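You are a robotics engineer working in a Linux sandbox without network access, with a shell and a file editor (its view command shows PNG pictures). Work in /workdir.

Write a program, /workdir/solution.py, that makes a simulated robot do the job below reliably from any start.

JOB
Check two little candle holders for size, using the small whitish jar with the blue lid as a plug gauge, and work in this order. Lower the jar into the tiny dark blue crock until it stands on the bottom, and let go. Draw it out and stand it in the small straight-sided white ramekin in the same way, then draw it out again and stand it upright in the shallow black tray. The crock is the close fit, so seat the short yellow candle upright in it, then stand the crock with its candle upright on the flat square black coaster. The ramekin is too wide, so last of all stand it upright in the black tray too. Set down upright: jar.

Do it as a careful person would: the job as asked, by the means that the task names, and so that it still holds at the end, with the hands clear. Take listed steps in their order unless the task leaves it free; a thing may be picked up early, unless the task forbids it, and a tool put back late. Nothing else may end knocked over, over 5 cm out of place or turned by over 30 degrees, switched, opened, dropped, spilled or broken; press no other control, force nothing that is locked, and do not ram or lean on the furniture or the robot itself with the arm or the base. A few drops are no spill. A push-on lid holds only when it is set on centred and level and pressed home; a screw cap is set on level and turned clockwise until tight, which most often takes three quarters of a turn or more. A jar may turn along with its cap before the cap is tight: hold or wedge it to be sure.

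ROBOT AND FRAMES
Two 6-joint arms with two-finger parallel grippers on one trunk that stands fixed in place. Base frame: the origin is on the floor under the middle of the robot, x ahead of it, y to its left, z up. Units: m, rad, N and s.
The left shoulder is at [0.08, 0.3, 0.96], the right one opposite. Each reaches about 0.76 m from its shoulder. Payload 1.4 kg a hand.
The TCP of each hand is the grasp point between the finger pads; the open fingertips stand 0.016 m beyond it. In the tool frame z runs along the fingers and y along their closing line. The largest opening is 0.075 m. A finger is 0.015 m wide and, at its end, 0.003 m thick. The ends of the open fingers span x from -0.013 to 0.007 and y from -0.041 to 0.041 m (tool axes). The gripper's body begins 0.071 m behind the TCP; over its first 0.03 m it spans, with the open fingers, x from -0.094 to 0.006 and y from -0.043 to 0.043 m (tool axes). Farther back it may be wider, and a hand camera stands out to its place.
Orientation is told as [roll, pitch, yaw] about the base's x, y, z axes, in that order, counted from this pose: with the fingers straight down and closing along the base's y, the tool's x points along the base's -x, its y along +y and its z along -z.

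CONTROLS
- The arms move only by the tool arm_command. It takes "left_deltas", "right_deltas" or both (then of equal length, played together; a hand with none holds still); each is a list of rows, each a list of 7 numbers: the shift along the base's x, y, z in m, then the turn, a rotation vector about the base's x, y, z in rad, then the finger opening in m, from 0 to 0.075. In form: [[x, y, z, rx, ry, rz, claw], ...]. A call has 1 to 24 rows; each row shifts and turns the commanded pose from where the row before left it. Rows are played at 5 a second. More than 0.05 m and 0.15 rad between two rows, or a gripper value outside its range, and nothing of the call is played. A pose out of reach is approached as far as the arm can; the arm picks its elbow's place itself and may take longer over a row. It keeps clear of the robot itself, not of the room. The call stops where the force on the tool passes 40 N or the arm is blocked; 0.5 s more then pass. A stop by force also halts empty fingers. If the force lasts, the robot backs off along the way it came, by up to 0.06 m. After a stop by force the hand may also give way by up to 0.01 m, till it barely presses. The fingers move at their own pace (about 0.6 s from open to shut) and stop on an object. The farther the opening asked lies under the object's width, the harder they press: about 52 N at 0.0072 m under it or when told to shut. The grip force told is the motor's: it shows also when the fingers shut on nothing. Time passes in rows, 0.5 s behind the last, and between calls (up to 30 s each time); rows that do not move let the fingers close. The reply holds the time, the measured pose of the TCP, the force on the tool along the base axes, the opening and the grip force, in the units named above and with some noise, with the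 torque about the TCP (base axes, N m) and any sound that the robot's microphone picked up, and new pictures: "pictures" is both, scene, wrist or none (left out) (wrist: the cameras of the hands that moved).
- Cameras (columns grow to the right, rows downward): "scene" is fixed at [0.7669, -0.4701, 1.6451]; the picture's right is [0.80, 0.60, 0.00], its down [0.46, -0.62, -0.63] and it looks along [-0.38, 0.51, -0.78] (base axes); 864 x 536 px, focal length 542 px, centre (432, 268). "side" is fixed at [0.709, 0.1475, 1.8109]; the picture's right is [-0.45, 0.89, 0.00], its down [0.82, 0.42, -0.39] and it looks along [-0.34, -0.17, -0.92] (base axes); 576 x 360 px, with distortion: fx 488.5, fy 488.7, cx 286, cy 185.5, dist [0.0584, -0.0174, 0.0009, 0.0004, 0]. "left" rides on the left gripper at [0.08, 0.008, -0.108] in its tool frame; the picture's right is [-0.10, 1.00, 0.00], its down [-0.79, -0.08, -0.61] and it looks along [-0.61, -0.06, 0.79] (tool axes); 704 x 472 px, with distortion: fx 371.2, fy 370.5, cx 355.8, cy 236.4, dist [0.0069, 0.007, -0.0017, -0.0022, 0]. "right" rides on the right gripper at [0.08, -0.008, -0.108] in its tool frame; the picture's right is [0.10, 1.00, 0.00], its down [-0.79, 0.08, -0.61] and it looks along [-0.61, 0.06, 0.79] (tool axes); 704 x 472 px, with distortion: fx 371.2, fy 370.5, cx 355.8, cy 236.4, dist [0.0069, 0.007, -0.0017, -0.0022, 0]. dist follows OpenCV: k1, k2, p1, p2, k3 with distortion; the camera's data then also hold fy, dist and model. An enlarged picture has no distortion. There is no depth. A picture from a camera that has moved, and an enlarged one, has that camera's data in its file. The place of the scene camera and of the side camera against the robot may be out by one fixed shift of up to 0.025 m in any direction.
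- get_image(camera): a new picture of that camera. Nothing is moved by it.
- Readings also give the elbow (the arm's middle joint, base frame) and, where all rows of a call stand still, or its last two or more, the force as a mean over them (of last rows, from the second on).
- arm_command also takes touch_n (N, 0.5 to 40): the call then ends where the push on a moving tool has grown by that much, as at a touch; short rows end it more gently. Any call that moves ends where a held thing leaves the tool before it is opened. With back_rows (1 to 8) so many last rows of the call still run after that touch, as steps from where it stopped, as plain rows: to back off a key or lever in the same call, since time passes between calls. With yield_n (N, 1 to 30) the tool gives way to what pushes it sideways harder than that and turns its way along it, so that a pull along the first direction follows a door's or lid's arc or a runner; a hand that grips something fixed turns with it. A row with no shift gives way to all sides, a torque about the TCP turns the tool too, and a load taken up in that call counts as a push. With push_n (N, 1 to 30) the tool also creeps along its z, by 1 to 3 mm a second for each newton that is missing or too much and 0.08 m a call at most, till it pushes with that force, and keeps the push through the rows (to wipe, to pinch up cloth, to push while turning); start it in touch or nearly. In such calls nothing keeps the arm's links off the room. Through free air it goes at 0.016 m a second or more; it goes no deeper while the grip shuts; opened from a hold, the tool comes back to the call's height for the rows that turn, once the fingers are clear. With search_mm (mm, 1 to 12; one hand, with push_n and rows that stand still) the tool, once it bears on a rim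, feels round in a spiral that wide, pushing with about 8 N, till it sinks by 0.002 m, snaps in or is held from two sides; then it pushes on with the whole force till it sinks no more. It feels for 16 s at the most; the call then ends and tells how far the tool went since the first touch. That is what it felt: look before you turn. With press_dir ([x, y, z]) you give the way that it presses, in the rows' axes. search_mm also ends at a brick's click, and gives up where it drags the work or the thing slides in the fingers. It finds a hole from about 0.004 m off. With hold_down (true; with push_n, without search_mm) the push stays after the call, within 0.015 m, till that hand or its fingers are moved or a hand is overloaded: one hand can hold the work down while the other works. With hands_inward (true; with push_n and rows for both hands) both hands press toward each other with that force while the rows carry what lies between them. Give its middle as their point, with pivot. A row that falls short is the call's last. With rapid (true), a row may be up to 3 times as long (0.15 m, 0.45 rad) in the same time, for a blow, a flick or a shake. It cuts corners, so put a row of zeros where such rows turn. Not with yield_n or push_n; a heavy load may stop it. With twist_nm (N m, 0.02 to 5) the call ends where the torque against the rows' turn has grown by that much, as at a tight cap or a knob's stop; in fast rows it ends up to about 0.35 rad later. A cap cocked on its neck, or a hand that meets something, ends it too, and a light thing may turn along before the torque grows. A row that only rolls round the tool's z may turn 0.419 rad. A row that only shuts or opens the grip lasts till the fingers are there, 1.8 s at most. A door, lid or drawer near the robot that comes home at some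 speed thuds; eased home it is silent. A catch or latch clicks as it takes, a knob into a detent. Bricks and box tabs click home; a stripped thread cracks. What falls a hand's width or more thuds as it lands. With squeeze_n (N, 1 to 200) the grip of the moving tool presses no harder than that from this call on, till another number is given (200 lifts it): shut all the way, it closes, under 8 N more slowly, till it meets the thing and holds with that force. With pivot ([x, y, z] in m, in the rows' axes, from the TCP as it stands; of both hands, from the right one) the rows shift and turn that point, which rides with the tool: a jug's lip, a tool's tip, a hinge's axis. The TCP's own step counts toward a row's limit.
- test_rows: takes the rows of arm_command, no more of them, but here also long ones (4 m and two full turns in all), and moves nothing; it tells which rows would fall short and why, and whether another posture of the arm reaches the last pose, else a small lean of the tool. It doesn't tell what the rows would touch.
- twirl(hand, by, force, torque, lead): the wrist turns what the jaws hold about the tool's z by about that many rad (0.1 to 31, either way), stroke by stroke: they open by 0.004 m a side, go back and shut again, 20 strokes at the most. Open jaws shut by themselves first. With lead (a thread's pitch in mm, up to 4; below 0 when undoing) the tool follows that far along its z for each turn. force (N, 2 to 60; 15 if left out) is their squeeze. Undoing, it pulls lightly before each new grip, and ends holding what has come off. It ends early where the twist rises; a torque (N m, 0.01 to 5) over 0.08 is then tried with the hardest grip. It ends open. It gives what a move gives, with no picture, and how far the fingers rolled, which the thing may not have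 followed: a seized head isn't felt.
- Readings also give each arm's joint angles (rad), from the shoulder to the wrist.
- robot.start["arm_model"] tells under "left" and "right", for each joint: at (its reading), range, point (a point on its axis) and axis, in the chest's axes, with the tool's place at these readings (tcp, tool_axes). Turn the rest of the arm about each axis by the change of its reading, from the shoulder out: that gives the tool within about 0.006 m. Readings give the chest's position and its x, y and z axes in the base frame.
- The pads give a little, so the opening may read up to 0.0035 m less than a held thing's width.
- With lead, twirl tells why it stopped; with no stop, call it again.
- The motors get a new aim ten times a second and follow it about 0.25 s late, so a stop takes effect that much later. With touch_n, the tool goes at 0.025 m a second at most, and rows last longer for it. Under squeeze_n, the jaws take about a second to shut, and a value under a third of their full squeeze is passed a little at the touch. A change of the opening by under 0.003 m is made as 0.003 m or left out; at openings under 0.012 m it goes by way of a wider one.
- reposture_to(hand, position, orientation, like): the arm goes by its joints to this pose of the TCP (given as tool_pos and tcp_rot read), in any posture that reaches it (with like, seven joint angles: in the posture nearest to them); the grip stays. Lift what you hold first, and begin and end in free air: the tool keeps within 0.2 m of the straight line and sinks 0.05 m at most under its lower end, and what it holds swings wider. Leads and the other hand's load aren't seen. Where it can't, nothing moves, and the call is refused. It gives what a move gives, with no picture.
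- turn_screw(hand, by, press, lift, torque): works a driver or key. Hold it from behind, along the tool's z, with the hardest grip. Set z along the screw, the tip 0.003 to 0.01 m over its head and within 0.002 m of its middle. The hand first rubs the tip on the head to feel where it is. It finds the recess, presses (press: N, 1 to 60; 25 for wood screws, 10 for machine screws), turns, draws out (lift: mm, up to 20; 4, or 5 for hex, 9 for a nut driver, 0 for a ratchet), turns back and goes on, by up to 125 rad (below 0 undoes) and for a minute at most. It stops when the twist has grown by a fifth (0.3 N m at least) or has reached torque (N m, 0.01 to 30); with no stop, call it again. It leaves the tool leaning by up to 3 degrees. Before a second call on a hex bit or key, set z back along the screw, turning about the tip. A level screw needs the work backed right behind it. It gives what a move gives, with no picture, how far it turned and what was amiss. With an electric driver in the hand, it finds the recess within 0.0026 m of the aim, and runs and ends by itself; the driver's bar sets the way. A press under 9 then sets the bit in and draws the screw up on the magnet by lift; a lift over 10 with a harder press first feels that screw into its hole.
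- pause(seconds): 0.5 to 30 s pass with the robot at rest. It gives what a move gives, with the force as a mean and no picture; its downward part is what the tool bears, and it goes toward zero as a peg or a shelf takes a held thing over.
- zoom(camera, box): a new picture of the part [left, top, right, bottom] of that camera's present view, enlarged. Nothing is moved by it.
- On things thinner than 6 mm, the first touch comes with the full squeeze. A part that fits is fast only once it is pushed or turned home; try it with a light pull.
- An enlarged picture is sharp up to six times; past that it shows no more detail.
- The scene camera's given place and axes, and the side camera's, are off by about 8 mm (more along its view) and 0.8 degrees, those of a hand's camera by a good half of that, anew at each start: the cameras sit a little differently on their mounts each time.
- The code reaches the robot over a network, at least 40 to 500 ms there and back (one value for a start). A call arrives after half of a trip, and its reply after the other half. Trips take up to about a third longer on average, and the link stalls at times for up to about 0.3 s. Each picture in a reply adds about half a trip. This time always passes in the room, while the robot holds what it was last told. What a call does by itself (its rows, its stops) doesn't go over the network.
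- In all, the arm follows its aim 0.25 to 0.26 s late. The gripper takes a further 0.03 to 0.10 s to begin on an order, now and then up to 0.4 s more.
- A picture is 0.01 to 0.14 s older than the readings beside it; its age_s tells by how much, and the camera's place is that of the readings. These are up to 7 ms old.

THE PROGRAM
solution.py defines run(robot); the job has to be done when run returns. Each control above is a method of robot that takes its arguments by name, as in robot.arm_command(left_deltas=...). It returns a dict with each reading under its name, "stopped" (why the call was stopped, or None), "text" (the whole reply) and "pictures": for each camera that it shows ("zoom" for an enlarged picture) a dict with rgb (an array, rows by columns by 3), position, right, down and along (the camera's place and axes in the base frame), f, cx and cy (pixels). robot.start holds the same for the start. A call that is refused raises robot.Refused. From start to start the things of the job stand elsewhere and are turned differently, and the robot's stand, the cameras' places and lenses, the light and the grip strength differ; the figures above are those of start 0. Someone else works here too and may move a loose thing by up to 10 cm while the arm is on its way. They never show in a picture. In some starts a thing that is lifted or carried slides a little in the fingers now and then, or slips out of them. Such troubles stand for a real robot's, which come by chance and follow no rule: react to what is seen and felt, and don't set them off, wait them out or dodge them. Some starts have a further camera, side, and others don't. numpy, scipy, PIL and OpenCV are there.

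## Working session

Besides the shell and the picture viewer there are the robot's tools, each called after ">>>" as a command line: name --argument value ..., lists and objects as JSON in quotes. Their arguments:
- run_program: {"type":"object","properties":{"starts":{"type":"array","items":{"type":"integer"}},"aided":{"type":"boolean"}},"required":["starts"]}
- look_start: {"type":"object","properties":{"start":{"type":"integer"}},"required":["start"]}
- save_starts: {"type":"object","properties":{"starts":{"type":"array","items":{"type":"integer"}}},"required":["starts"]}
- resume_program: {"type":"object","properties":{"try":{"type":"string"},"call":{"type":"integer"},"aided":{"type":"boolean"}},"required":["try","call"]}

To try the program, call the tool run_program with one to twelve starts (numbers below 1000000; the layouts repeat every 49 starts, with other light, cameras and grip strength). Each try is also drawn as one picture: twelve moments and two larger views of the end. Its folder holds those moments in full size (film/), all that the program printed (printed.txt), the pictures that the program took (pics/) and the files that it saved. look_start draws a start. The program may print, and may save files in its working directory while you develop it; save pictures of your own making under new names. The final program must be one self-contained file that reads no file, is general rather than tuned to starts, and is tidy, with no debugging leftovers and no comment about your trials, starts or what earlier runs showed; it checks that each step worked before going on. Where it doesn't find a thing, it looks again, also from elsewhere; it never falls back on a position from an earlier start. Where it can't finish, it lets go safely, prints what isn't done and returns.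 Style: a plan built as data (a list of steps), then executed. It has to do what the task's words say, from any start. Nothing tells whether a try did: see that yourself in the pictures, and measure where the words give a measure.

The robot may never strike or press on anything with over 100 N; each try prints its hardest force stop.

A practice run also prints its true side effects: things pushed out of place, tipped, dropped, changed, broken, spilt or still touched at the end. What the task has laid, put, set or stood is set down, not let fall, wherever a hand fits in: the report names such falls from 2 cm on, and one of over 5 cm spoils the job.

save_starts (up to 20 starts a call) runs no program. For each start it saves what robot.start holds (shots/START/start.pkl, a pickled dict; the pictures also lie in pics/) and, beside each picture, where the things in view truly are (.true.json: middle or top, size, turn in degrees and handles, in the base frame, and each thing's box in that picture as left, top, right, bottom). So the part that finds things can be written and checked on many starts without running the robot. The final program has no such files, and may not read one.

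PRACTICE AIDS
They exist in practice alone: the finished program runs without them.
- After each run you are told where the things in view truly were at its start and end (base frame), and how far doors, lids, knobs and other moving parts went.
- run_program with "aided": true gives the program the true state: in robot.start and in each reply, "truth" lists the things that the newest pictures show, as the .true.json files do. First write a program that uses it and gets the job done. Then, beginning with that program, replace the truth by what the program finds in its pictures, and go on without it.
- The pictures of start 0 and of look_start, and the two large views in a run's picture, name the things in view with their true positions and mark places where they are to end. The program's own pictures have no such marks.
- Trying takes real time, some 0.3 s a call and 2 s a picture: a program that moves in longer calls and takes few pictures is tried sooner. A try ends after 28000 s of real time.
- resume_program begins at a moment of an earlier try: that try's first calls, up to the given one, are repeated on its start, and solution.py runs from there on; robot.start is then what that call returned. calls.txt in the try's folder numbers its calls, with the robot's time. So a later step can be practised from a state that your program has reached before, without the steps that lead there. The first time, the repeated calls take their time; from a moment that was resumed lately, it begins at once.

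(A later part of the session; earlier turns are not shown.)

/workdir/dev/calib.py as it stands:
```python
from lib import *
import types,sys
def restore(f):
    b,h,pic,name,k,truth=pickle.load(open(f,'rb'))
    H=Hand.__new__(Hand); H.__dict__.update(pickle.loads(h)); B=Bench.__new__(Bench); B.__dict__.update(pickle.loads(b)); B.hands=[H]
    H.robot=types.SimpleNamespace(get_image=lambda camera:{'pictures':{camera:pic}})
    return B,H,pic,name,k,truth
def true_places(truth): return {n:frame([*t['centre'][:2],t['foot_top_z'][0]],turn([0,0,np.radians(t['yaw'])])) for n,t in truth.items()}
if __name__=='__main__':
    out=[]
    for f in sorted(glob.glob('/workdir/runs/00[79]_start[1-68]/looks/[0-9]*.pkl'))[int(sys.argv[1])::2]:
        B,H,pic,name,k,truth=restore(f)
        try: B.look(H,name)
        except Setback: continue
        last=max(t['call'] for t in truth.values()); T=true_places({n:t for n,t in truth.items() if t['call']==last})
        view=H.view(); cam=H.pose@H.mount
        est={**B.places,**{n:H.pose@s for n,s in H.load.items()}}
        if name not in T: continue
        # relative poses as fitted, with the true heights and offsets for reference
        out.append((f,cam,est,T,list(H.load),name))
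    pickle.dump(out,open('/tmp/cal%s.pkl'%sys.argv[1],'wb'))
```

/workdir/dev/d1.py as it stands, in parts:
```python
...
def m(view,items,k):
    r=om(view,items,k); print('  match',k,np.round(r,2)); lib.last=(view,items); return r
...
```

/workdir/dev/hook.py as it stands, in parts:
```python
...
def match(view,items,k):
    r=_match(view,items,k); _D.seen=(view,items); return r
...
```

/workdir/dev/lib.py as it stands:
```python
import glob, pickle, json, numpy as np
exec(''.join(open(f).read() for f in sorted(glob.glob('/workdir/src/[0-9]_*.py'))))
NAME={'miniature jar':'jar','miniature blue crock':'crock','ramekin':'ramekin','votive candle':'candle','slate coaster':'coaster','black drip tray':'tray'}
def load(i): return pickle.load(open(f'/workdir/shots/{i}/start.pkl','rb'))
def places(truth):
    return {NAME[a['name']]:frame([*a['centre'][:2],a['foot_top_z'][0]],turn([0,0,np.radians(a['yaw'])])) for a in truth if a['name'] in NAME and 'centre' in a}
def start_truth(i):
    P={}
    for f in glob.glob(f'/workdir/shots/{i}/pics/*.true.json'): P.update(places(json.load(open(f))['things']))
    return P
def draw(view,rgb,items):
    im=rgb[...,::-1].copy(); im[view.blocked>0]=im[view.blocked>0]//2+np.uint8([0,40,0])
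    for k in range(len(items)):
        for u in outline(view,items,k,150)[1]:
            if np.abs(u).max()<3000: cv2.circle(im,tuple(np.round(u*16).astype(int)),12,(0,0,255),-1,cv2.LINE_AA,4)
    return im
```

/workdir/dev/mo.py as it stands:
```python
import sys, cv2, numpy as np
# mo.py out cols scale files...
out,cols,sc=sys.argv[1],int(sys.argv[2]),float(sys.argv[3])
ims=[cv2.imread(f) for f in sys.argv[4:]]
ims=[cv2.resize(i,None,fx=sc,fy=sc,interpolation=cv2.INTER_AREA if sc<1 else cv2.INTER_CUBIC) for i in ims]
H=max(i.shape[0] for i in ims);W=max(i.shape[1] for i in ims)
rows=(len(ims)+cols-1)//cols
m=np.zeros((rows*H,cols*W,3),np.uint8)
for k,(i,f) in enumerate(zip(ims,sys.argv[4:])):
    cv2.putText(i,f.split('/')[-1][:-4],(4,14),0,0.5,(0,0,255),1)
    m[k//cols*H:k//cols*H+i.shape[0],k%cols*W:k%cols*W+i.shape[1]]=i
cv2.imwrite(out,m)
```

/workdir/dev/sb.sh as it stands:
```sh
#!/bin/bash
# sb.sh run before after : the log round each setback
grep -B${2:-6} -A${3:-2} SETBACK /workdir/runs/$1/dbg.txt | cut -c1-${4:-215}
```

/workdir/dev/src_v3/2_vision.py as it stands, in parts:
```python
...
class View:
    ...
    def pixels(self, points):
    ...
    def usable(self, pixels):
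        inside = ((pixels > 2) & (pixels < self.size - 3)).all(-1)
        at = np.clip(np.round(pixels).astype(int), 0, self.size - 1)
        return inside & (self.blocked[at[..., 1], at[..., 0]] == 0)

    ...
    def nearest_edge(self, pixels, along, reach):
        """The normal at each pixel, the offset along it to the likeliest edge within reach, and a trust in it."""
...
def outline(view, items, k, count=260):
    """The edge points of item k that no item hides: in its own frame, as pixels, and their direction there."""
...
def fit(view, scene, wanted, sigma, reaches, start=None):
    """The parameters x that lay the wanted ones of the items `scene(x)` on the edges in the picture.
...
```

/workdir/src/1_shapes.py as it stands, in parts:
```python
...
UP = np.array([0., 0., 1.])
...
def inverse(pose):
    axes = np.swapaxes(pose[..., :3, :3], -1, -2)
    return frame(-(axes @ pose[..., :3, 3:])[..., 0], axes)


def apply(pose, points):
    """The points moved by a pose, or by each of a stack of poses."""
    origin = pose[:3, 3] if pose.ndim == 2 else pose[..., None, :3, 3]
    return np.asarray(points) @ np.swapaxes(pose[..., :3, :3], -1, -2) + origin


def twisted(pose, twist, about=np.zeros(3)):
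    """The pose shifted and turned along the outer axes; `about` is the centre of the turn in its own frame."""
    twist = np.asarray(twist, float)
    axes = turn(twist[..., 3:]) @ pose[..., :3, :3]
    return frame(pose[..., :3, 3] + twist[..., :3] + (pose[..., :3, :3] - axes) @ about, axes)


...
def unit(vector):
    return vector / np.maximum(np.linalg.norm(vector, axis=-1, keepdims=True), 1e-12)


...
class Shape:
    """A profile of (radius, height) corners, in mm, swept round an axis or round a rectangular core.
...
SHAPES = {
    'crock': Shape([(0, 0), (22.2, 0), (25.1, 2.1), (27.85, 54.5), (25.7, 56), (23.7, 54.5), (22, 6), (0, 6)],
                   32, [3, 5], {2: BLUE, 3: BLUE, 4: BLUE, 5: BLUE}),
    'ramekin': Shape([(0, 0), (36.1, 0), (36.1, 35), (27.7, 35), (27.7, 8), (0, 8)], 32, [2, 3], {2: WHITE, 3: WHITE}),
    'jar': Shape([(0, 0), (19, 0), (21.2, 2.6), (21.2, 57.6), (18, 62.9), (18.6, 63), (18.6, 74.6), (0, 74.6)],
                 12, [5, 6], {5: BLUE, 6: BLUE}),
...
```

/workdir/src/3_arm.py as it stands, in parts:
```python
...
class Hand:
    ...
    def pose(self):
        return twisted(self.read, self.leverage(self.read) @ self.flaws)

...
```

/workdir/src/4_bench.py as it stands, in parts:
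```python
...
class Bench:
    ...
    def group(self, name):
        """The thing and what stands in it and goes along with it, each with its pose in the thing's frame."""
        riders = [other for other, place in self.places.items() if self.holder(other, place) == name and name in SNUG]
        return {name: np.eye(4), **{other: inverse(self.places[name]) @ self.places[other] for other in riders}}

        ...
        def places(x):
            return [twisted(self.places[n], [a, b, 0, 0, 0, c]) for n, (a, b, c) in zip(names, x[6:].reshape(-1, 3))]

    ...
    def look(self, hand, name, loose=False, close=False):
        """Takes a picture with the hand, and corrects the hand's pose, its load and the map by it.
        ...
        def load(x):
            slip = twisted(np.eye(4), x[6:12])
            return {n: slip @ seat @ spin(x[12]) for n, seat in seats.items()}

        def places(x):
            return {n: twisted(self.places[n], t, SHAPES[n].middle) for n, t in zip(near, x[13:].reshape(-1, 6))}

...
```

>>> run_program --starts '[24]' --aided true

```text
start 24: the program ran to its end; ended at 671 s after 392 calls; force stops 0; side effects: none; picture: runs/022_start24/film.png
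truly, at the start (base frame, m): miniature jar middle [0.546, 0.029, 0.917], turned 173.0 degrees; blue pot top [0.629, -0.066, 0.886], turned 156.0 degrees; ramekin top [0.595, 0.123, 0.888], turned -28.0 degrees; black drip tray middle [0.509, 0.336, 0.892], turned -49.0 degrees; votive candle middle [0.5, -0.196, 0.905], turned -49.0 degrees; miniature blue crock middle [0.629, -0.066, 0.908], turned 156.0 degrees; slate coaster middle [0.637, -0.18, 0.884], turned 11.0 degrees; ramekin middle [0.595, 0.123, 0.897], turned -28.0 degrees; canning table middle drawer middle [0.606, 0.45, 0.743], slid to 0.0 (shut 0.0, open 0.36); canning table right drawer middle [0.606, -0.143, 0.743], slid to 0.0 (shut 0.0, open 0.36)
truly, at the end (base frame, m): miniature jar middle [0.558, 0.31, 0.921], turned -156.0 degrees; blue pot top [0.643, -0.178, 0.894], turned 146.0 degrees; ramekin top [0.492, 0.379, 0.892], turned 2.0 degrees; black drip tray middle [0.509, 0.336, 0.892], turned -49.0 degrees; votive candle middle [0.644, -0.178, 0.919], turned 95.0 degrees; miniature blue crock middle [0.643, -0.178, 0.916], turned 146.0 degrees; slate coaster middle [0.637, -0.18, 0.884], turned 11.0 degrees; ramekin middle [0.492, 0.379, 0.901], turned 2.0 degrees
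truly, parts that move: canning table middle drawer slides from 0 (shut) to 360 (open) mm: 0 at the start, 0 to 0 on the way, 0 at the end; canning table right drawer slides from 0 (shut) to 360 (open) mm: 0 at the start, 0 to 0 on the way, 0 at the end; citrus press lever turns from 0 (shut) to 85 (open) degrees: 0 at the start, 0 to 0 on the way, 0 at the end; tortilla press lever turns from 0 (shut) to 100 (open) degrees: -0 at the start, -0 to -0 on the way, -0 at the end
Setback: laid down on purpose.
Setback: the left hand was stopped on its way.
```

```bash
cd /workdir && grep -v '^  c' runs/022_start24/dbg.txt | cut -c1-250 | sed -n '/KNOCK/,$p' | head -36; grep -v '^  c' runs/021_start22/dbg.txt | cut -c1-220 | tail -12; grep '^  c' runs/021_start22/dbg.txt | tail -32 | head -24
```

```text
KNOCK candle [500.0 -150.0 0.0] [-0.77 0.64 0.00] cost 2.7
W11 c150 unseen [] moved [] maperr ram[-2 -10] cro[-3 -8] can[-4 -9] tra[0 -9] coa[-3 -10] jar[0 -9]
L26 c151 r candle: ram 0.79/0.6 cro 0.82/1.0 can 0.96/0.8 coa 0.81/0.5 | jump[-2.4 -1.2 2.0][0.6 -0.5 -0.2] 0.3s 
L27 c154 r candle: ram 0.98/0.5 cro 0.79/1.0 can 0.89/1.0 coa 0.95/0.4 | jump[0.8 1.0 -0.5][0.1 -0.0 0.3] 0.3s 
L28 c157 r candle: ram 0.91/0.4 cro 0.82/0.9 can 0.94/1.0 coa 1.00/0.4 | jump[1.7 -0.3 1.0][-0.1 -0.1 0.0] 0.3s 
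W12 c164 unseen [] moved [] maperr ram[-2 -9] cro[-1 -8] tra[0 -9] coa[-3 -11] jar[0 -9]
L29 c165 r None: can 0.95/0.8 ram 0.28/0.1 cro 0.23/0.9 tra 0.00/0.0 coa 0.63/0.2 | jump[2.2 -0.6 0.3][0.0 -0.0 -0.4] slip[0.6 0.1 -1.8] lean85.5 0.3s 
L30 c168 r None: can 0.95/0.8 cro 0.11/0.3 | jump[0.4 0.3 -0.4][0.0 0.1 0.0] slip[-0.0 -0.2 0.0] lean89.8 0.2s 
L31 c171 r None: can 0.95/0.8 cro 0.00/0.1 | jump[0.8 -0.7 -0.1][-0.1 -0.0 -0.0] slip[-0.0 0.1 -0.1] lean89.9 0.2s 
L32 c179 r candle: can 0.87/0.7 | jump[0.1 -0.2 -1.5][-0.0 0.2 -0.0] z21.4 lean90.8 0.1s 
SETBACK c179 laid down on purpose
W13 c182 unseen [] moved ['candle[-12 24]'] maperr ram[-2 -9] cro[-1 -8] tra[0 -9] coa[-3 -10] jar[0 -9] can[-5 -8] candle axis[0.71 -0.70 -0.08] truetilt 90
MOVE right candle > None [450 -75 0] tilt 120 effort 15.9 LYING
W14 c185 unseen [] moved [] maperr ram[-2 -9] cro[-1 -8] tra[0 -9] coa[-3 -10] jar[0 -9] can[-5 -8] candle axis[0.71 -0.70 -0.08] truetilt 90
L33 c186 r candle: cro 0.94/1.0 coa 0.97/0.7 can 0.92/1.0 | jump[0.7 0.5 1.8][0.7 -0.2 -0.8] z22.9 lean92.7 0.3s 
L34 c189 r candle: cro 0.83/0.7 coa 0.97/0.5 can 0.87/1.0 | jump[0.3 0.2 -0.7][0.0 0.0 -0.1] z21.5 lean91.4 0.3s 
L35 c192 r candle: cro 0.87/0.5 coa 0.98/0.4 can 0.86/1.0 | jump[1.0 0.1 -0.5][-0.0 -0.1 -0.1] z21.0 lean90.9 0.3s 
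W15 c204 unseen [] moved [] maperr ram[-2 -9] cro[-3 -10] tra[0 -9] coa[-3 -10] jar[0 -9]
L36 c205 r None: can 0.91/0.7 ram 0.52/0.8 tra 0.75/0.5 jar 0.00/0.0 | jump[3.5 3.8 -1.2][-0.8 -0.5 0.5] slip[1.5 0.1 -0.7] lean91.1 0.3s 
L37 c209 r None: can 0.90/0.7 ram 0.53/0.9 tra 0.84/0.4 jar 0.00/0.0 | jump[1.1 0.2 -0.9][0.1 -0.0 0.1] slip[0.1 -0.1 -0.0] lean89.9 0.3s 
L38 c214 r None: can 0.90/0.7 ram 0.53/1.0 tra 0.79/0.5 jar 0.00/0.0 | jump[0.8 0.7 -0.5][0.1 0.0 0.1] slip[0.0 0.0 -0.0] lean89.9 0.3s 
L39 c222 r candle: ram 0.75/0.2 tra 0.85/0.7 jar 0.79/0.4 can 0.92/1.0 | jump[-1.2 1.2 0.0][0.0 -0.0 -0.1] z20.1 lean90.9 0.4s 
MOVE left candle > None [450 225 0] tilt -50 effort 3.3 
W16 c227 unseen [] moved [] maperr ram[-4 -11] cro[-3 -10] tra[1 -9] coa[-3 -10] jar[-0 -9] can[-1 -3] candle axis[0.00 1.00 -0.02] truetilt 90
L40 c228 l candle: cro 0.79/0.9 coa 1.00/0.6 can 0.90/1.0 | jump[3.0 5.3 0.1][0.8 -0.2 -0.1] z20.9 lean89.9 0.3s 
L41 c231 l candle: cro 0.71/0.3 coa 0.99/0.8 can 0.89/1.0 | jump[1.2 0.4 -1.3][0.1 0.1 -0.3] z20.6 lean89.8 0.3s 
L42 c236 l candle: coa 0.98/0.8 can 0.87/1.0 | jump[0.1 0.2 -1.0][0.0 0.1 -0.1] z20.7 lean90.1 0.2s 
W17 c248 unseen [] moved [] maperr ram[-4 -11] cro[-3 -8] tra[1 -9] coa[-3 -9] jar[-0 -9]
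L43 c249 l None: can 0.94/0.8 ram 0.21/0.1 tra 0.59/0.6 jar 0.33/0.9 | jump[2.3 -0.8 1.3][-0.1 -0.3 -0.1] slip[1.0 -0.2 -1.1] lean1.4 0.4s 
L44 c252 l None: can 0.93/0.8 tra 0.54/0.6 jar 0.59/0.3 | jump[0.5 -0.2 -0.3][-0.1 0.1 -0.1] slip[0.0 0.1 -0.0] lean0.4 0.3s 
L45 c255 l None: can 0.93/0.8 ram 0.19/0.2 tra 0.54/0.6 jar 0.44/0.2 | jump[0.9 0.6 0.2][-0.1 0.0 -0.1] slip[-0.0 0.1 0.0] lean0.1 0.4s 
L46 c262 l candle: ram 0.94/0.6 tra 0.53/0.6 can 0.97/1.0 | jump[-0.6 0.2 -1.2][-0.1 0.2 -0.3] z-0.3 lean0.6 0.3s 
MOVE right candle > crock [0 0 0] tilt 55 effort 1.2 
  TEXT time_s: 467.9 | left_tool_pos: [0.3825, 0.1884, 0.9632] | left_tcp_rot: [0.021, 0.829, -1.813] | left_ft_force: [-2.5, 2.5, 0.0] | left_moment: [0.03, -0.04, -0.05] | left_opening: 0.075 | left_grip_force: 0.0 | left_joint angles: [0.742, 0.61
  TEXT time_s: 472.2 | left_tool_pos: [0.267, 0.3665, 0.9337] | left_tcp_rot: [-0.574, 0.564, -1.653] | left_ft_force: [-2.8, 0.8, -0.3] | left_moment: [0.0, -0.03, -0.08] | left_opening: 0.075 | left_grip_force: 0.0 | left_joint angles: [0.18, 0.379
SETBACK c264 the left hand was stopped on its way
L54 c297 r crock: coa 0.95/0.8 cro 0.92/1.0 can 0.97/0.5 | jump[0.2 -2.1 -0.1][-0.0 0.0 -0.2] z8.0 lean0.3 0.4s 
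MOVE left ramekin > tray [45 -12 0] tilt 50 effort 1.4 
W20 c301 unseen [] moved [] maperr ram[4 7] tra[3 10] coa[7 8] jar[4 11] cro[6 8] can[6 9]
L55 c302 l ramekin: ram 0.73/1.0 coa 0.95/0.3 cro 0.82/0.3 can 0.91/0.1 | jump[1.2 0.0 -1.6][0.3 -0.1 0.4] 0.4s 
L56 c307 l ramekin: ram 0.61/1.0 coa 0.93/0.2 | jump[-1.3 -1.5 -0.5][0.0 0.0 -0.1] 0.2s 
L57 c310 l ramekin: ram 0.69/0.8 | jump[-0.6 0.1 -2.7][-0.0 0.0 -0.1] 0.2s 
W21 c320 unseen [] moved [] maperr tra[3 10] coa[7 9] jar[4 11] cro[6 7] can[7 9]
L58 c321 l tray: ram 0.66/0.8 tra 0.79/0.7 jar 0.81/0.9 | jump[-0.7 -0.3 2.7][-0.2 -0.5 0.2] slip[0.7 -0.4 -1.1] lean0.6 rel[-75.4 25.2 60.5] true[-73 26 57] 0.5s 
L59 c327 l tray: ram 0.67/0.7 tra 0.94/0.3 jar 0.79/0.8 | jump[-0.1 0.2 0.0][-0.2 -0.0 -0.1] slip[4.4 -0.1 -5.8] lean0.4 rel[-34.4 37.6 43.6] true[-24 38 40] 0.5s 
L60 c330 l tray: ram 0.69/0.7 tra 0.99/0.3 jar 0.78/0.4 | jump[-0.2 0.1 0.5][-0.4 -0.1 -0.3] slip[0.3 0.2 -0.3] lean0.4 rel[12.9 42.4 20.8] true[24 45 18] 0.5s 
L61 c337 l ramekin: tra 0.85/0.4 jar 0.76/0.6 ram 0.56/1.0 | jump[-2.6 0.6 -0.0][0.0 0.1 0.3] z4.0 lean0.2 0.3s 
W22 c339 unseen [] moved [] maperr tra[2 11] coa[7 9] jar[1 9] cro[6 7] can[7 9] ram[-2 10]
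  c298 t444 r n20 d[-355.1 -211.3 77.7] got[-359.7 -209.9 78.2] F[1 2 -2] o74.9 g0 
  c299 t450 l n24 d[250.3 -301.1 -46.9] got[245.2 -298.8 -45.5] F[-5 4 -2] o75.0 g0 
  c300 t454 l n16 d[166.3 -221.2 -53.6] got[169.4 -220.3 -49.1] F[-4 3 1] o75.0 g0 
  c303 t456 l n4 d[26.1 -17.3 -28.6] got[25.2 -18.8 -28.9] F[-7 4 -0] o75.0 g0 
  c304 t457 l n1 d[5.4 -1.9 -4.8] got[3.4 -1.8 -7.1] F[-7 3 -1] o75.0 g0 
  c305 t458 l n1 d[2.0 -0.1 2.3] got[3.8 -1.5 4.2] F[-4 2 -1] o75.0 g0 
  c306 t459 l n1 d[-1.8 1.4 -1.9] got[-0.9 0.7 -2.8] F[2 -2 2] o75.0 g0 
  c308 t461 l n2 d[15.8 -6.8 -9.6] got[14.9 -6.2 -6.8] F[-11 5 -1] o75.0 g0 
  c309 t462 l n1 d[7.2 -3.4 -6.6] got[7.4 -3.6 -6.5] F[-4 2 0] o75.0 g0 
  c311 t463 l n1 d[0.3 -0.3 2.7] got[0.0 0.1 0.4] F[-7 3 -1] o75.0 g0 
  c312 t464 l n1 d[-0.0 -0.8 2.1] got[0.7 -0.9 4.4] F[-7 5 -1] o75.0 g0 
  c313 t465 l n1 d[-0.7 0.1 -2.3] got[0.0 0.0 0.1] F[-1 1 1] o75.0 g0 
  c314 t466 l n1 d[-0.7 0.1 -2.4] got[-0.8 -0.2 -2.7] F[2 -0 1] o75.0 g0 
  c315 t468 l n6 d[0.0 0.0 0.0] got[-0.1 -0.2 -0.5] F[1 -0 2] o69.6 g32 
  c316 t469 l n2 d[-0.1 0.1 15.0] got[-3.1 1.9 4.8] F[-6 4 -2] o69.6 g31 
  c317 t470 l n2 d[3.0 -1.8 15.0] got[2.4 -2.5 15.8] F[3 -1 -0] o69.6 g31 
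  c318 t476 l n24 d[-161.3 280.1 84.6] got[-157.8 279.6 81.3] F[6 -2 2] o69.6 g32 
  c319 t478 l n6 d[-12.7 78.1 -58.2] got[-15.1 76.9 -52.8] F[3 -0 3] o69.6 g31 
  c322 t481 l n4 d[42.8 9.6 -11.9] got[37.9 9.8 -18.8] F[-5 -0 -1] o69.6 g32 
  c323 t482 l n2 d[11.8 2.1 4.2] got[14.6 2.8 6.0] F[-4 -1 -1] o69.6 g32 
  c324 t483 l n1 d[-2.9 -0.7 -1.8] got[0.0 -0.1 0.1] F[2 -0 1] o69.6 g30 
  c325 t484 l n1 d[-2.9 -0.6 -1.9] got[-3.6 -1.2 -4.9] F[1 -0 -2] o69.6 g32 
  c326 t485 l n1 d[0.7 0.6 3.0] got[-0.2 1.4 0.2] F[2 0 -2] o69.6 g31 
  c328 t488 l n4 d[41.7 5.1 -19.0] got[38.4 4.3 -15.6] F[-6 -2 -1] o69.6 g30 
```

```bash
cd /workdir && dev/sb.sh 022_start24 4 6 200 | tail -12; python - <<'E'
import pickle
f=open('runs/022_start24/moves.pkl','rb'); pickle.load(f)
while 1:
    try: c,h,rows,kw,a=pickle.load(f)
    except EOFError: break
    if c in (263,264): print(c,h,len(rows),a[h+'_joint angles'],a['stopped'], a['text'][-500:].replace('\n',' | '))
b,h,pic,name,k,truth=pickle.load(open('runs/022_start24/looks/060.pkl','rb')); print(truth['candle'])
E
python dev/mo.py /tmp/m.png 3 0.62 runs/021_start22/looks/0{58,59,60}.jpg runs/022_start24/looks/0{27,33,35,40,42,46}.jpg
```

```text
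--
  c263 t468 l n24 d[-133.2 91.6 -37.6] got[-28.9 16.2 -8.5] F[-2 2 0] o75.0 g0 
  TEXT time_s: 467.9 | left_tool_pos: [0.3825, 0.1884, 0.9632] | left_tcp_rot: [0.021, 0.829, -1.813] | left_ft_force: [-2.5, 2.5, 0.0] | left_moment: [0.03, -0.04, -0.05] | left_opening: 0.075 | left
  c264 t472 l n24 d[-101.5 170.7 -28.0] got[-115.5 178.1 -29.5] F[-3 1 -0] o75.0 g0 
  TEXT time_s: 472.2 | left_tool_pos: [0.267, 0.3665, 0.9337] | left_tcp_rot: [-0.574, 0.564, -1.653] | left_ft_force: [-2.8, 0.8, -0.3] | left_moment: [0.0, -0.03, -0.08] | left_opening: 0.075 | left
SETBACK c264 the left hand was stopped on its way
  c265 t478 l n24 d[-100.9 159.3 33.4] got[-101.9 157.5 31.2] F[4 4 0] o75.0 g0 
  c266 t481 l n12 d[-27.3 14.0 91.7] got[-26.0 16.0 90.5] F[-0 -1 -3] o75.0 g0 
W18 c267 unseen [] moved [] maperr ram[-2 -9] cro[-3 -8] tra[-2 -11] coa[-3 -9] jar[-0 -8] can[1 -5]
MOVE right candle > crock [0 0 0] tilt 55 effort 1.9 
  c268 t488 r n24 d[210.5 363.2 -53.1] got[207.5 357.0 -54.3] F[0 2 0] o74.9 g0 
  c269 t492 r n16 d[62.3 328.6 -35.2] got[67.1 329.0 -27.6] F[1 2 -0] o74.9 g0 
263 left 24 [0.742, 0.614, 0.0, 1.461, 1.524, 2.288, -0.908] None ); short by 0.003 m and 0.035 rad) | right_tool_pos: [0.1531, -0.5244, 1.063] | right_tcp_rot: [-0.032, -0.492, -1.156] | right_ft_force: [0.0, 0.4, -2.0] | right_moment: [-0.04, -0.01, 0.05] | right_opening: 0.0749 | right_grip_force: 0.0 | right_joint angles: [-1.157, -0.344, 0.0, 1.803, 1.189, 1.6, -0.002] | right_elbow: [0.0321, -0.2369, 1.2091] | left joints allow a turn about the tool's z of: [1.047, -0.175] | chest position: [0.0, -0.0001, 0.96] | chest axes: [[1.0, 0.0, 0.0], [0.0, 1.0, 0.0], [0.0, 0.0, 1.0]]
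264 left 24 [0.18, 0.379, 0.0, 1.929, 1.524, 1.976, -1.155] None ); short by 0.002 m and 0.087 rad) | right_tool_pos: [0.1531, -0.5244, 1.063] | right_tcp_rot: [-0.031, -0.494, -1.156] | right_ft_force: [0.3, 0.5, -0.6] | right_moment: [-0.02, -0.03, 0.07] | right_opening: 0.0749 | right_grip_force: 0.0 | right_joint angles: [-1.157, -0.344, 0.0, 1.803, 1.189, 1.6, -0.002] | right_elbow: [0.0321, -0.2369, 1.2091] | left joints allow a turn about the tool's z of: [0.175, -1.396] | chest position: [0.0, -0.0001, 0.96] | chest axes: [[1.0, 0.0, 0.0], [0.0, 1.0, 0.0], [0.0, 0.0, 1.0]]
{'name': 'votive candle', 'centre': [0.642, -0.18, 0.929], 'size': [0.04, 0.04, 0.05], 'yaw': 95.0, 'tilt': 179, 'foot_top_z': [0.903, 0.954], 'call': 347}
```

View /tmp/m.png

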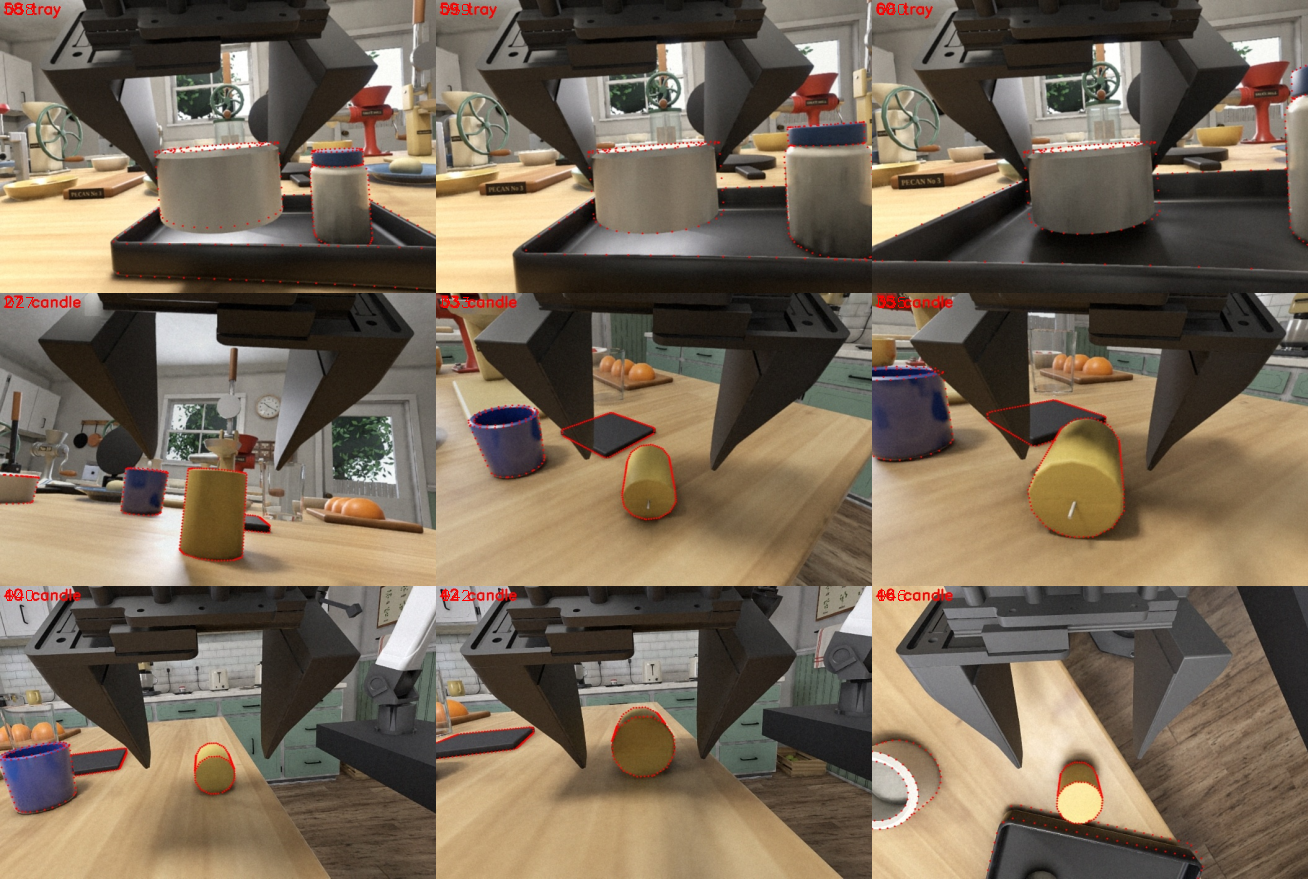

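```bash
cd /workdir/dev && cat d1.py; cat holds.py | head -30; python - <<'E'
import cv2,numpy as np
ims=[cv2.resize(cv2.imread('/workdir/runs/021_start22/looks/0%d.jpg'%k)[190:410,220:500],None,fx=2.3,fy=2.3,interpolation=cv2.INTER_CUBIC) for k in (58,59)]
cv2.imwrite('/tmp/m.png',np.hstack(ims))
E
```

```text
import lib
from calib import *
f=sys.argv[1]
B,H,pic,name,k,truth=restore(f)
om=lib.match; of=lib.fit; os_=lib.slide
def m(view,items,k):
    r=om(view,items,k); print('  match',k,np.round(r,2)); lib.last=(view,items); return r
def ft(view,scene,wanted,sigma,reaches,start=None):
    r=of(view,scene,wanted,sigma,reaches,start); print('fit',list(wanted),reaches,np.round(start[:13]/sigma[:13],1),'->',np.round(r[0][:13]/sigma[:13],1)); return r
def sl(*a):
    r=os_(*a); print('slide',a[3],a[4],np.round(np.array(r)*1000,1).tolist()); return r
lib.match=m; lib.fit=ft; lib.slide=sl
try: B.look(H,name,**k)
except Setback as e: print(e)
cv2.imwrite('/tmp/d.png',cv2.resize(draw(lib.last[0],pic['rgb'],lib.last[1])[::-1,::-1],None,fx=2,fy=2))
import re,glob,sys
for f in sorted(glob.glob('/workdir/runs/'+sys.argv[1]+'/dbg.txt')):
    out=[];cur=None;name=''
    for l in open(f):
        if l.startswith('MOVE'): name=l.split()[2][:3]
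        m=re.match(r'  c(\d+) t(\d+) (\w) .* o(\S+) g(\d+)',l)
        if not m: continue
        o=float(m[4])
        if o<73.5:
            if cur is None: cur=[name+':',o]; 
            elif abs(o-cur[-1])>0.35: cur+=['c'+m[1],o]
        elif cur and m[3]==side: out.append(' '.join(map(str,cur))); cur=None
        if o<73.5: side=m[3]
    print(f.split('/')[-2],' | '.join(out))
```

View /tmp/m.png

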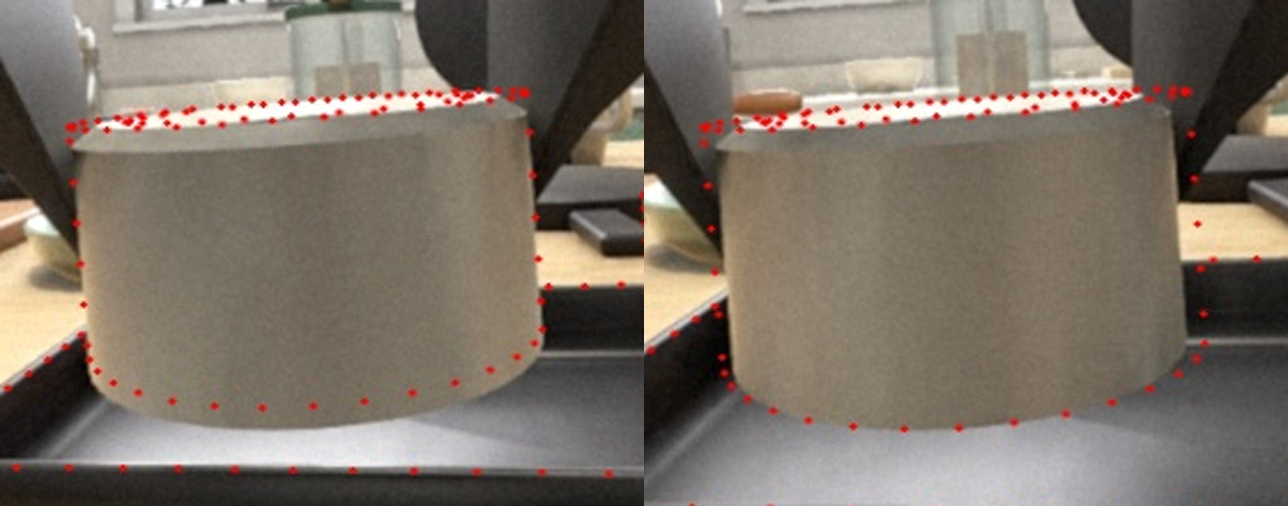

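```bash
cd /workdir && python - <<'E'
import re,glob,numpy as np,collections
R=collections.defaultdict(list)
for f in sorted(glob.glob('runs/0[12]*/dbg.txt')):
    if f<'runs/015': continue
    for l in open(f):
        m=re.match(r'L(\d+) c\d+ \w (\w+): (\w+) .* rel\[(.*?)\] true\[(.*?)\]',l)
        if m:
            e=np.array(m[4].split(),float)-np.array(m[5].split(),float); R[m[3],m[2]].append((np.hypot(*e[:2]),e[2],f.split('/')[1],m[1]))
for k,v in R.items():
    a=np.array([x[:2] for x in v]); print(k,len(v),'xy',np.round(np.percentile(a[:,0],[50,90,100]),1),'z',np.round(np.percentile(a[:,1],[0,10,50,90,100]),1),[(x[2],x[3],round(x[0])) for x in sorted(v)[-4:]])
E
```

```text
('jar', 'crock') 60 xy [0.9 1.9 3.5] z [-1.5 -1.1 -0.4  0.2  1. ] [('018_start17', '8', 2), ('016_start10', '7', 2), ('016_start13', '8', 3), ('018_start17', '9', 4)]
('jar', 'ramekin') 60 xy [1.  2.  3.1] z [-1.9 -1.3 -0.8 -0.1  0.6] [('020_start20', '15', 2), ('016_start9', '14', 3), ('016_start10', '14', 3), ('016_start9', '17', 3)]
('jar', 'tray') 45 xy [1.3 3.4 6.5] z [-1.4 -0.7 -0.1  1.2  3.2] [('015_start7', '22', 4), ('019_start18', '23', 4), ('019_start18', '22', 5), ('019_start18', '21', 7)]
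('can', 'crock') 60 xy [0.9 1.5 2.1] z [-1.7 -1.2 -0.5  0.2  0.7] [('020_start20', '29', 2), ('015_start7', '32', 2), ('019_start18', '29', 2), ('018_start17', '38', 2)]
('cro', 'coaster') 45 xy [1.3 4.2 7.9] z [-2.4 -0.9  0.3  1.4  2.4] [('020_start20', '38', 5), ('019_start18', '38', 5), ('020_start20', '37', 7), ('018_start17', '46', 8)]
('ram', 'tray') 45 xy [ 1.1  3.7 11.4] z [-1.4 -1.  -0.2  3.1  3.9] [('016_start11', '45', 4), ('015_start7', '44', 8), ('021_start22', '59', 10), ('021_start22', '60', 11)]
```

```bash
cd /workdir/dev && cat calib.py; ls; grep -l ramekin /workdir/start0/pics/*.json | head -2; python - <<'E'
import pickle
b,h,pic,name,k,truth=pickle.load(open('/workdir/runs/021_start22/looks/056.pkl','rb')); print(truth['ramekin'])
E
```

```text
from lib import *
import types,sys
def restore(f):
    b,h,pic,name,k,truth=pickle.load(open(f,'rb'))
    H=Hand.__new__(Hand); H.__dict__.update(pickle.loads(h)); B=Bench.__new__(Bench); B.__dict__.update(pickle.loads(b)); B.hands=[H]
    H.robot=types.SimpleNamespace(get_image=lambda camera:{'pictures':{camera:pic}})
    return B,H,pic,name,k,truth
def true_places(truth): return {n:frame([*t['centre'][:2],t['foot_top_z'][0]],turn([0,0,np.radians(t['yaw'])])) for n,t in truth.items()}
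if __name__=='__main__':
    out=[]
    for f in sorted(glob.glob('/workdir/runs/00[79]_start[1-68]/looks/[0-9]*.pkl'))[int(sys.argv[1])::2]:
        B,H,pic,name,k,truth=restore(f)
        try: B.look(H,name)
        except Setback: continue
        last=max(t['call'] for t in truth.values()); T=true_places({n:t for n,t in truth.items() if t['call']==last})
        view=H.view(); cam=H.pose@H.mount
        est={**B.places,**{n:H.pose@s for n,s in H.load.items()}}
        if name not in T: continue
        # relative poses as fitted, with the true heights and offsets for reference
        out.append((f,cam,est,T,list(H.load),name))
    pickle.dump(out,open('/tmp/cal%s.pkl'%sys.argv[1],'wb'))
__pycache__
a.png
b.png
build.sh
calib.py
calib2.py
cams.pkl
d1.py
dw.py
ed.py
ex.py
fing.pkl
fing.py
fp.py
grips.py
holds.py
hook.py
kin.py
knock.py
lib.py
lm.py
m0.png
m12.png
m16.png
m20.png
m24.png
m28.png
m32.png
m36.png
m4.png
m8.png
mo.py
mont.py
o0.txt
o1.txt
prof.pkl
prof.py
reach.py
replay.py
sb.sh
shapes.py
src_v1
src_v2
src_v3
st.py
t1.py
t2.py
t3.py
t4.py
t5.py
t6.py
t7.py
t8.py
t9.py
tl.py
tp.py
true.pkl
ts.py
vis.py
{'name': 'ramekin', 'centre': [0.616, -0.031, 0.897], 'size': [0.072, 0.072, 0.035], 'yaw': 3.0, 'tilt': 0, 'foot_top_z': [0.88, 0.915], 'call': 307}
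```

```bash
cd /workdir/dev && cat > crops.py <<'E'
from calib import *
name=sys.argv[1]; out=[]
for f in sorted(glob.glob('/workdir/runs/0[12]*/looks/[0-9]*.pkl')):
    if f<'/workdir/runs/015': continue
    B,H,pic,n,k,truth=restore(f)
    if n==name and not H.load and k.get('loose')!=True and len(B.group(n))==1:
        rel=inverse(H.pose@H.mount)@B.places[n]
        e=inverse(rel)[:3,3]-UP*SHAPES[n].height
        if np.linalg.norm(e)<0.16: out.append((np.arcsin(unit(e)[2]),f))
out.sort(); ims=[]
for el,f in [out[int(i)] for i in np.linspace(0,len(out)-1,6)]:
    B,H,pic,n,k,truth=restore(f); B.look(H,n); v=H.last_view; rel=inverse(H.pose@H.mount)@B.places[n]
    c=v.pixels(apply(rel,SHAPES[n].middle)).astype(int); z=3
    im=cv2.resize(pic['rgb'][...,::-1],None,fx=z,fy=z,interpolation=cv2.INTER_CUBIC)
    for u in outline(v,[(SHAPES[n],rel)],0,90)[1]: cv2.circle(im,tuple(np.round(((u+.5)*z-.5)*16).astype(int)),20,(0,0,255),-1,cv2.LINE_AA,4)
    ims.append(cv2.getRectSubPix(im,(500,400),tuple(map(float,c*z)))[::-1,::-1]); print(round(el*57),f)
cv2.imwrite('/tmp/m.png',np.vstack([np.hstack(ims[:3]),np.hstack(ims[3:])]))
E
OMP_NUM_THREADS=1 python crops.py ramekin
```

```text
3 /workdir/runs/021_start22/looks/057.pklTraceback (most recent call last):
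  File "/workdir/dev/crops.py", line 12, in <module>
    B,H,pic,n,k,truth=restore(f); B.look(H,n); v=H.last_view; rel=inverse(H.pose@H.mount)@B.places[n]
                                  ~~~~~~^^^^^
  File "<string>", line 878, in look
  File "<string>", line 776, in unsteady
AttributeError: 'Bench' object has no attribute 'refuted'. Did you mean: 'rested'?
```

```bash
cd /workdir/dev && sed -i "s/; B.hands=\[H\]/; B.hands=[H]; B.__dict__.setdefault('refuted',{}); B.__dict__.setdefault('leniency',0)/" calib.py && OMP_NUM_THREADS=1 python crops.py ramekin
```

```text
3 /workdir/runs/021_start22/looks/057.pkl
8 /workdir/runs/016_start12/looks/047.pkl
11 /workdir/runs/016_start13/looks/043.pkl
11 /workdir/runs/016_start12/looks/046.pkl
20 /workdir/runs/016_start15/looks/043.pkl
24 /workdir/runs/016_start9/looks/042.pkl
```

View /tmp/m.png

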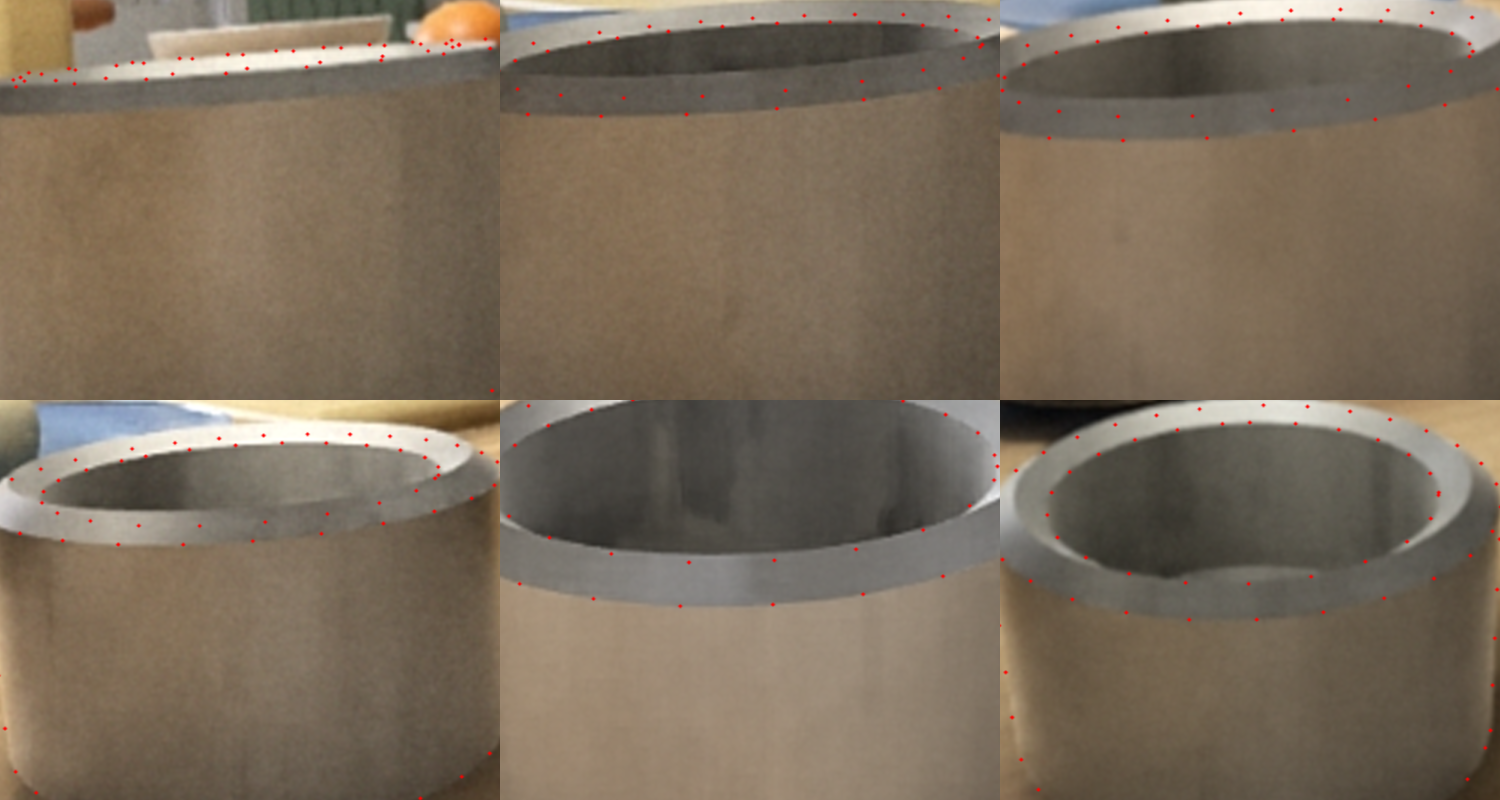

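```bash
cd /workdir/dev && cat > ramfit.py <<'E'
from calib import *
from scipy.optimize import minimize
L=[]
for f in sorted(glob.glob('/workdir/runs/0[12]*/looks/[0-9]*.pkl')):
    if f<'/workdir/runs/015': continue
    B,H,pic,n,k,truth=restore(f)
    if n=='ramekin' and not H.load and len(B.group(n))==1: L.append(f)
D=[]
for f in L[::2]:
    B,H,pic,n,k,truth=restore(f); B.look(H,n); D.append((H.last_view,inverse(H.pose@H.mount)@B.places[n]))
print(len(D))
def shape(p): return Shape([(0,0),(36.1-p[5],0),(36.1,p[6]),(36.1,p[0]),(p[1],p[2]),(p[3],p[4]),(p[3],8),(0,8)],32,[3,4,5],{})
def cost(p,sh=None):
    sh=sh or shape(p); c=[]
    for v,rel in D:
        sc=lambda x:[(sh,twisted(rel,x,sh.middle))]
        x,_=fit(v,sc,[0],[.003]*3+[.03]*3,(8,5,3,2)); _,px,al=outline(v,sc(x),0); ok=v.usable(px)
        _,off,tr=v.nearest_edge(px[ok],al[ok],3); c.append(np.mean(np.sqrt(tr)*np.exp(-off**2/2)))
    return -np.mean(c)
print('old',cost(None,SHAPES['ramekin']))
p=np.array([33.,32,35,27.7,33,0.2,0.2]); best=cost(p); print(best)
for step in (.6,.3,.15):
  for rep in range(2):
    for j in range(7):
        for s in (1,-1):
            while 1:
                q=p.copy(); q[j]+=s*step
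                if q.min()<0.01: break
                c=cost(q)
                if c<best-2e-4: p,best=q,c
                else: break
    print(step,np.round(p,2),round(best,4),flush=True)
E
OMP_NUM_THREADS=1 python ramfit.py
```

```text
31
old -0.6653029874707752
-0.5252353652062755
0.6 [32.4 32.  36.2 27.7 33.   0.8  0.2] -0.666
0.6 [33.  32.  36.2 27.7 33.   0.8  0.2] -0.7177
0.3 [33.3 32.  36.2 27.7 33.3  0.8  0.2] -0.7448
0.3 [33.3 32.  36.2 27.7 33.3  0.8  0.2] -0.7448
0.15 [33.3  32.   36.2  27.55 33.3   0.8   0.05] -0.7464
0.15 [33.3  32.   36.2  27.55 33.3   0.8   0.05] -0.7464
```

```bash
cd /workdir/dev && python - <<'E'
s=open('ramfit.py').read()
s=s[:s.index("p=np.array([33.")]+'''
p=np.array([33.3,32,36.2,27.6,33.3,0.5,0.5]); best=cost(p); print(best)
dirs=list(np.eye(7))+[np.array([1,0,1,0,1,0,0.]),np.array([0,0,0,0,0,1,1.]),np.array([0,1,0,1,0,0,0.])]
for step in (.8,.4,.2):
  for rep in range(2):
    for d in dirs[::-1]:
        for s in (1,-1):
            while 1:
                q=p+s*step*d
                if q.min()<0.01: break
                c=cost(q)
                if c<best-2e-4: p,best=q,c
                else: break
    print(step,np.round(p,2),round(best,4),flush=True)
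'''
open('ramfit.py','w').write(s)
E
OMP_NUM_THREADS=1 python ramfit.py
```

```text
31
old -0.6653029874707752
-0.7432630430791295
0.8 [33.3 32.  36.2 27.6 33.3  2.1  0.5] -0.7458
0.8 [35.7 32.  38.6 27.6 35.7  2.1  0.5] -0.8059
0.4 [35.7 32.  38.6 27.6 35.7  2.5  0.9] -0.8066
0.4 [35.7 32.  38.6 27.6 35.7  2.5  0.9] -0.8066
0.2 [35.7 32.  38.6 27.6 35.7  2.5  0.7] -0.8079
0.2 [35.7 32.  38.6 27.6 35.7  2.5  0.7] -0.8079
```

```bash
cd /workdir/dev && python - <<'E'
s=open('ramfit.py').read()
s=s.replace("p=np.array([33.3,32,36.2,27.6,33.3,0.5,0.5])","p=np.array([35.4,32,38.3,27.6,35.4,2,1.5])").replace("(.8,.4,.2)","(.6,.3,.15)")
open('ramfit.py','w').write(s)
E
OMP_NUM_THREADS=1 python ramfit.py
```

```text
31
old -0.6653029874707752
-0.7590430599675086
0.6 [35.4 32.  38.3 27.6 35.4  0.8  0.3] -0.8088
0.6 [35.4 32.  38.3 27.6 35.4  0.8  0.3] -0.8088
0.3 [35.4 32.  38.3 27.6 35.4  0.8  0.3] -0.8088
0.3 [35.4 32.  38.3 27.6 35.4  0.8  0.3] -0.8088
0.15 [35.4  32.15 38.3  27.75 35.4   0.8   0.3 ] -0.81
0.15 [35.4  32.15 38.3  27.75 35.4   0.8   0.3 ] -0.81
```

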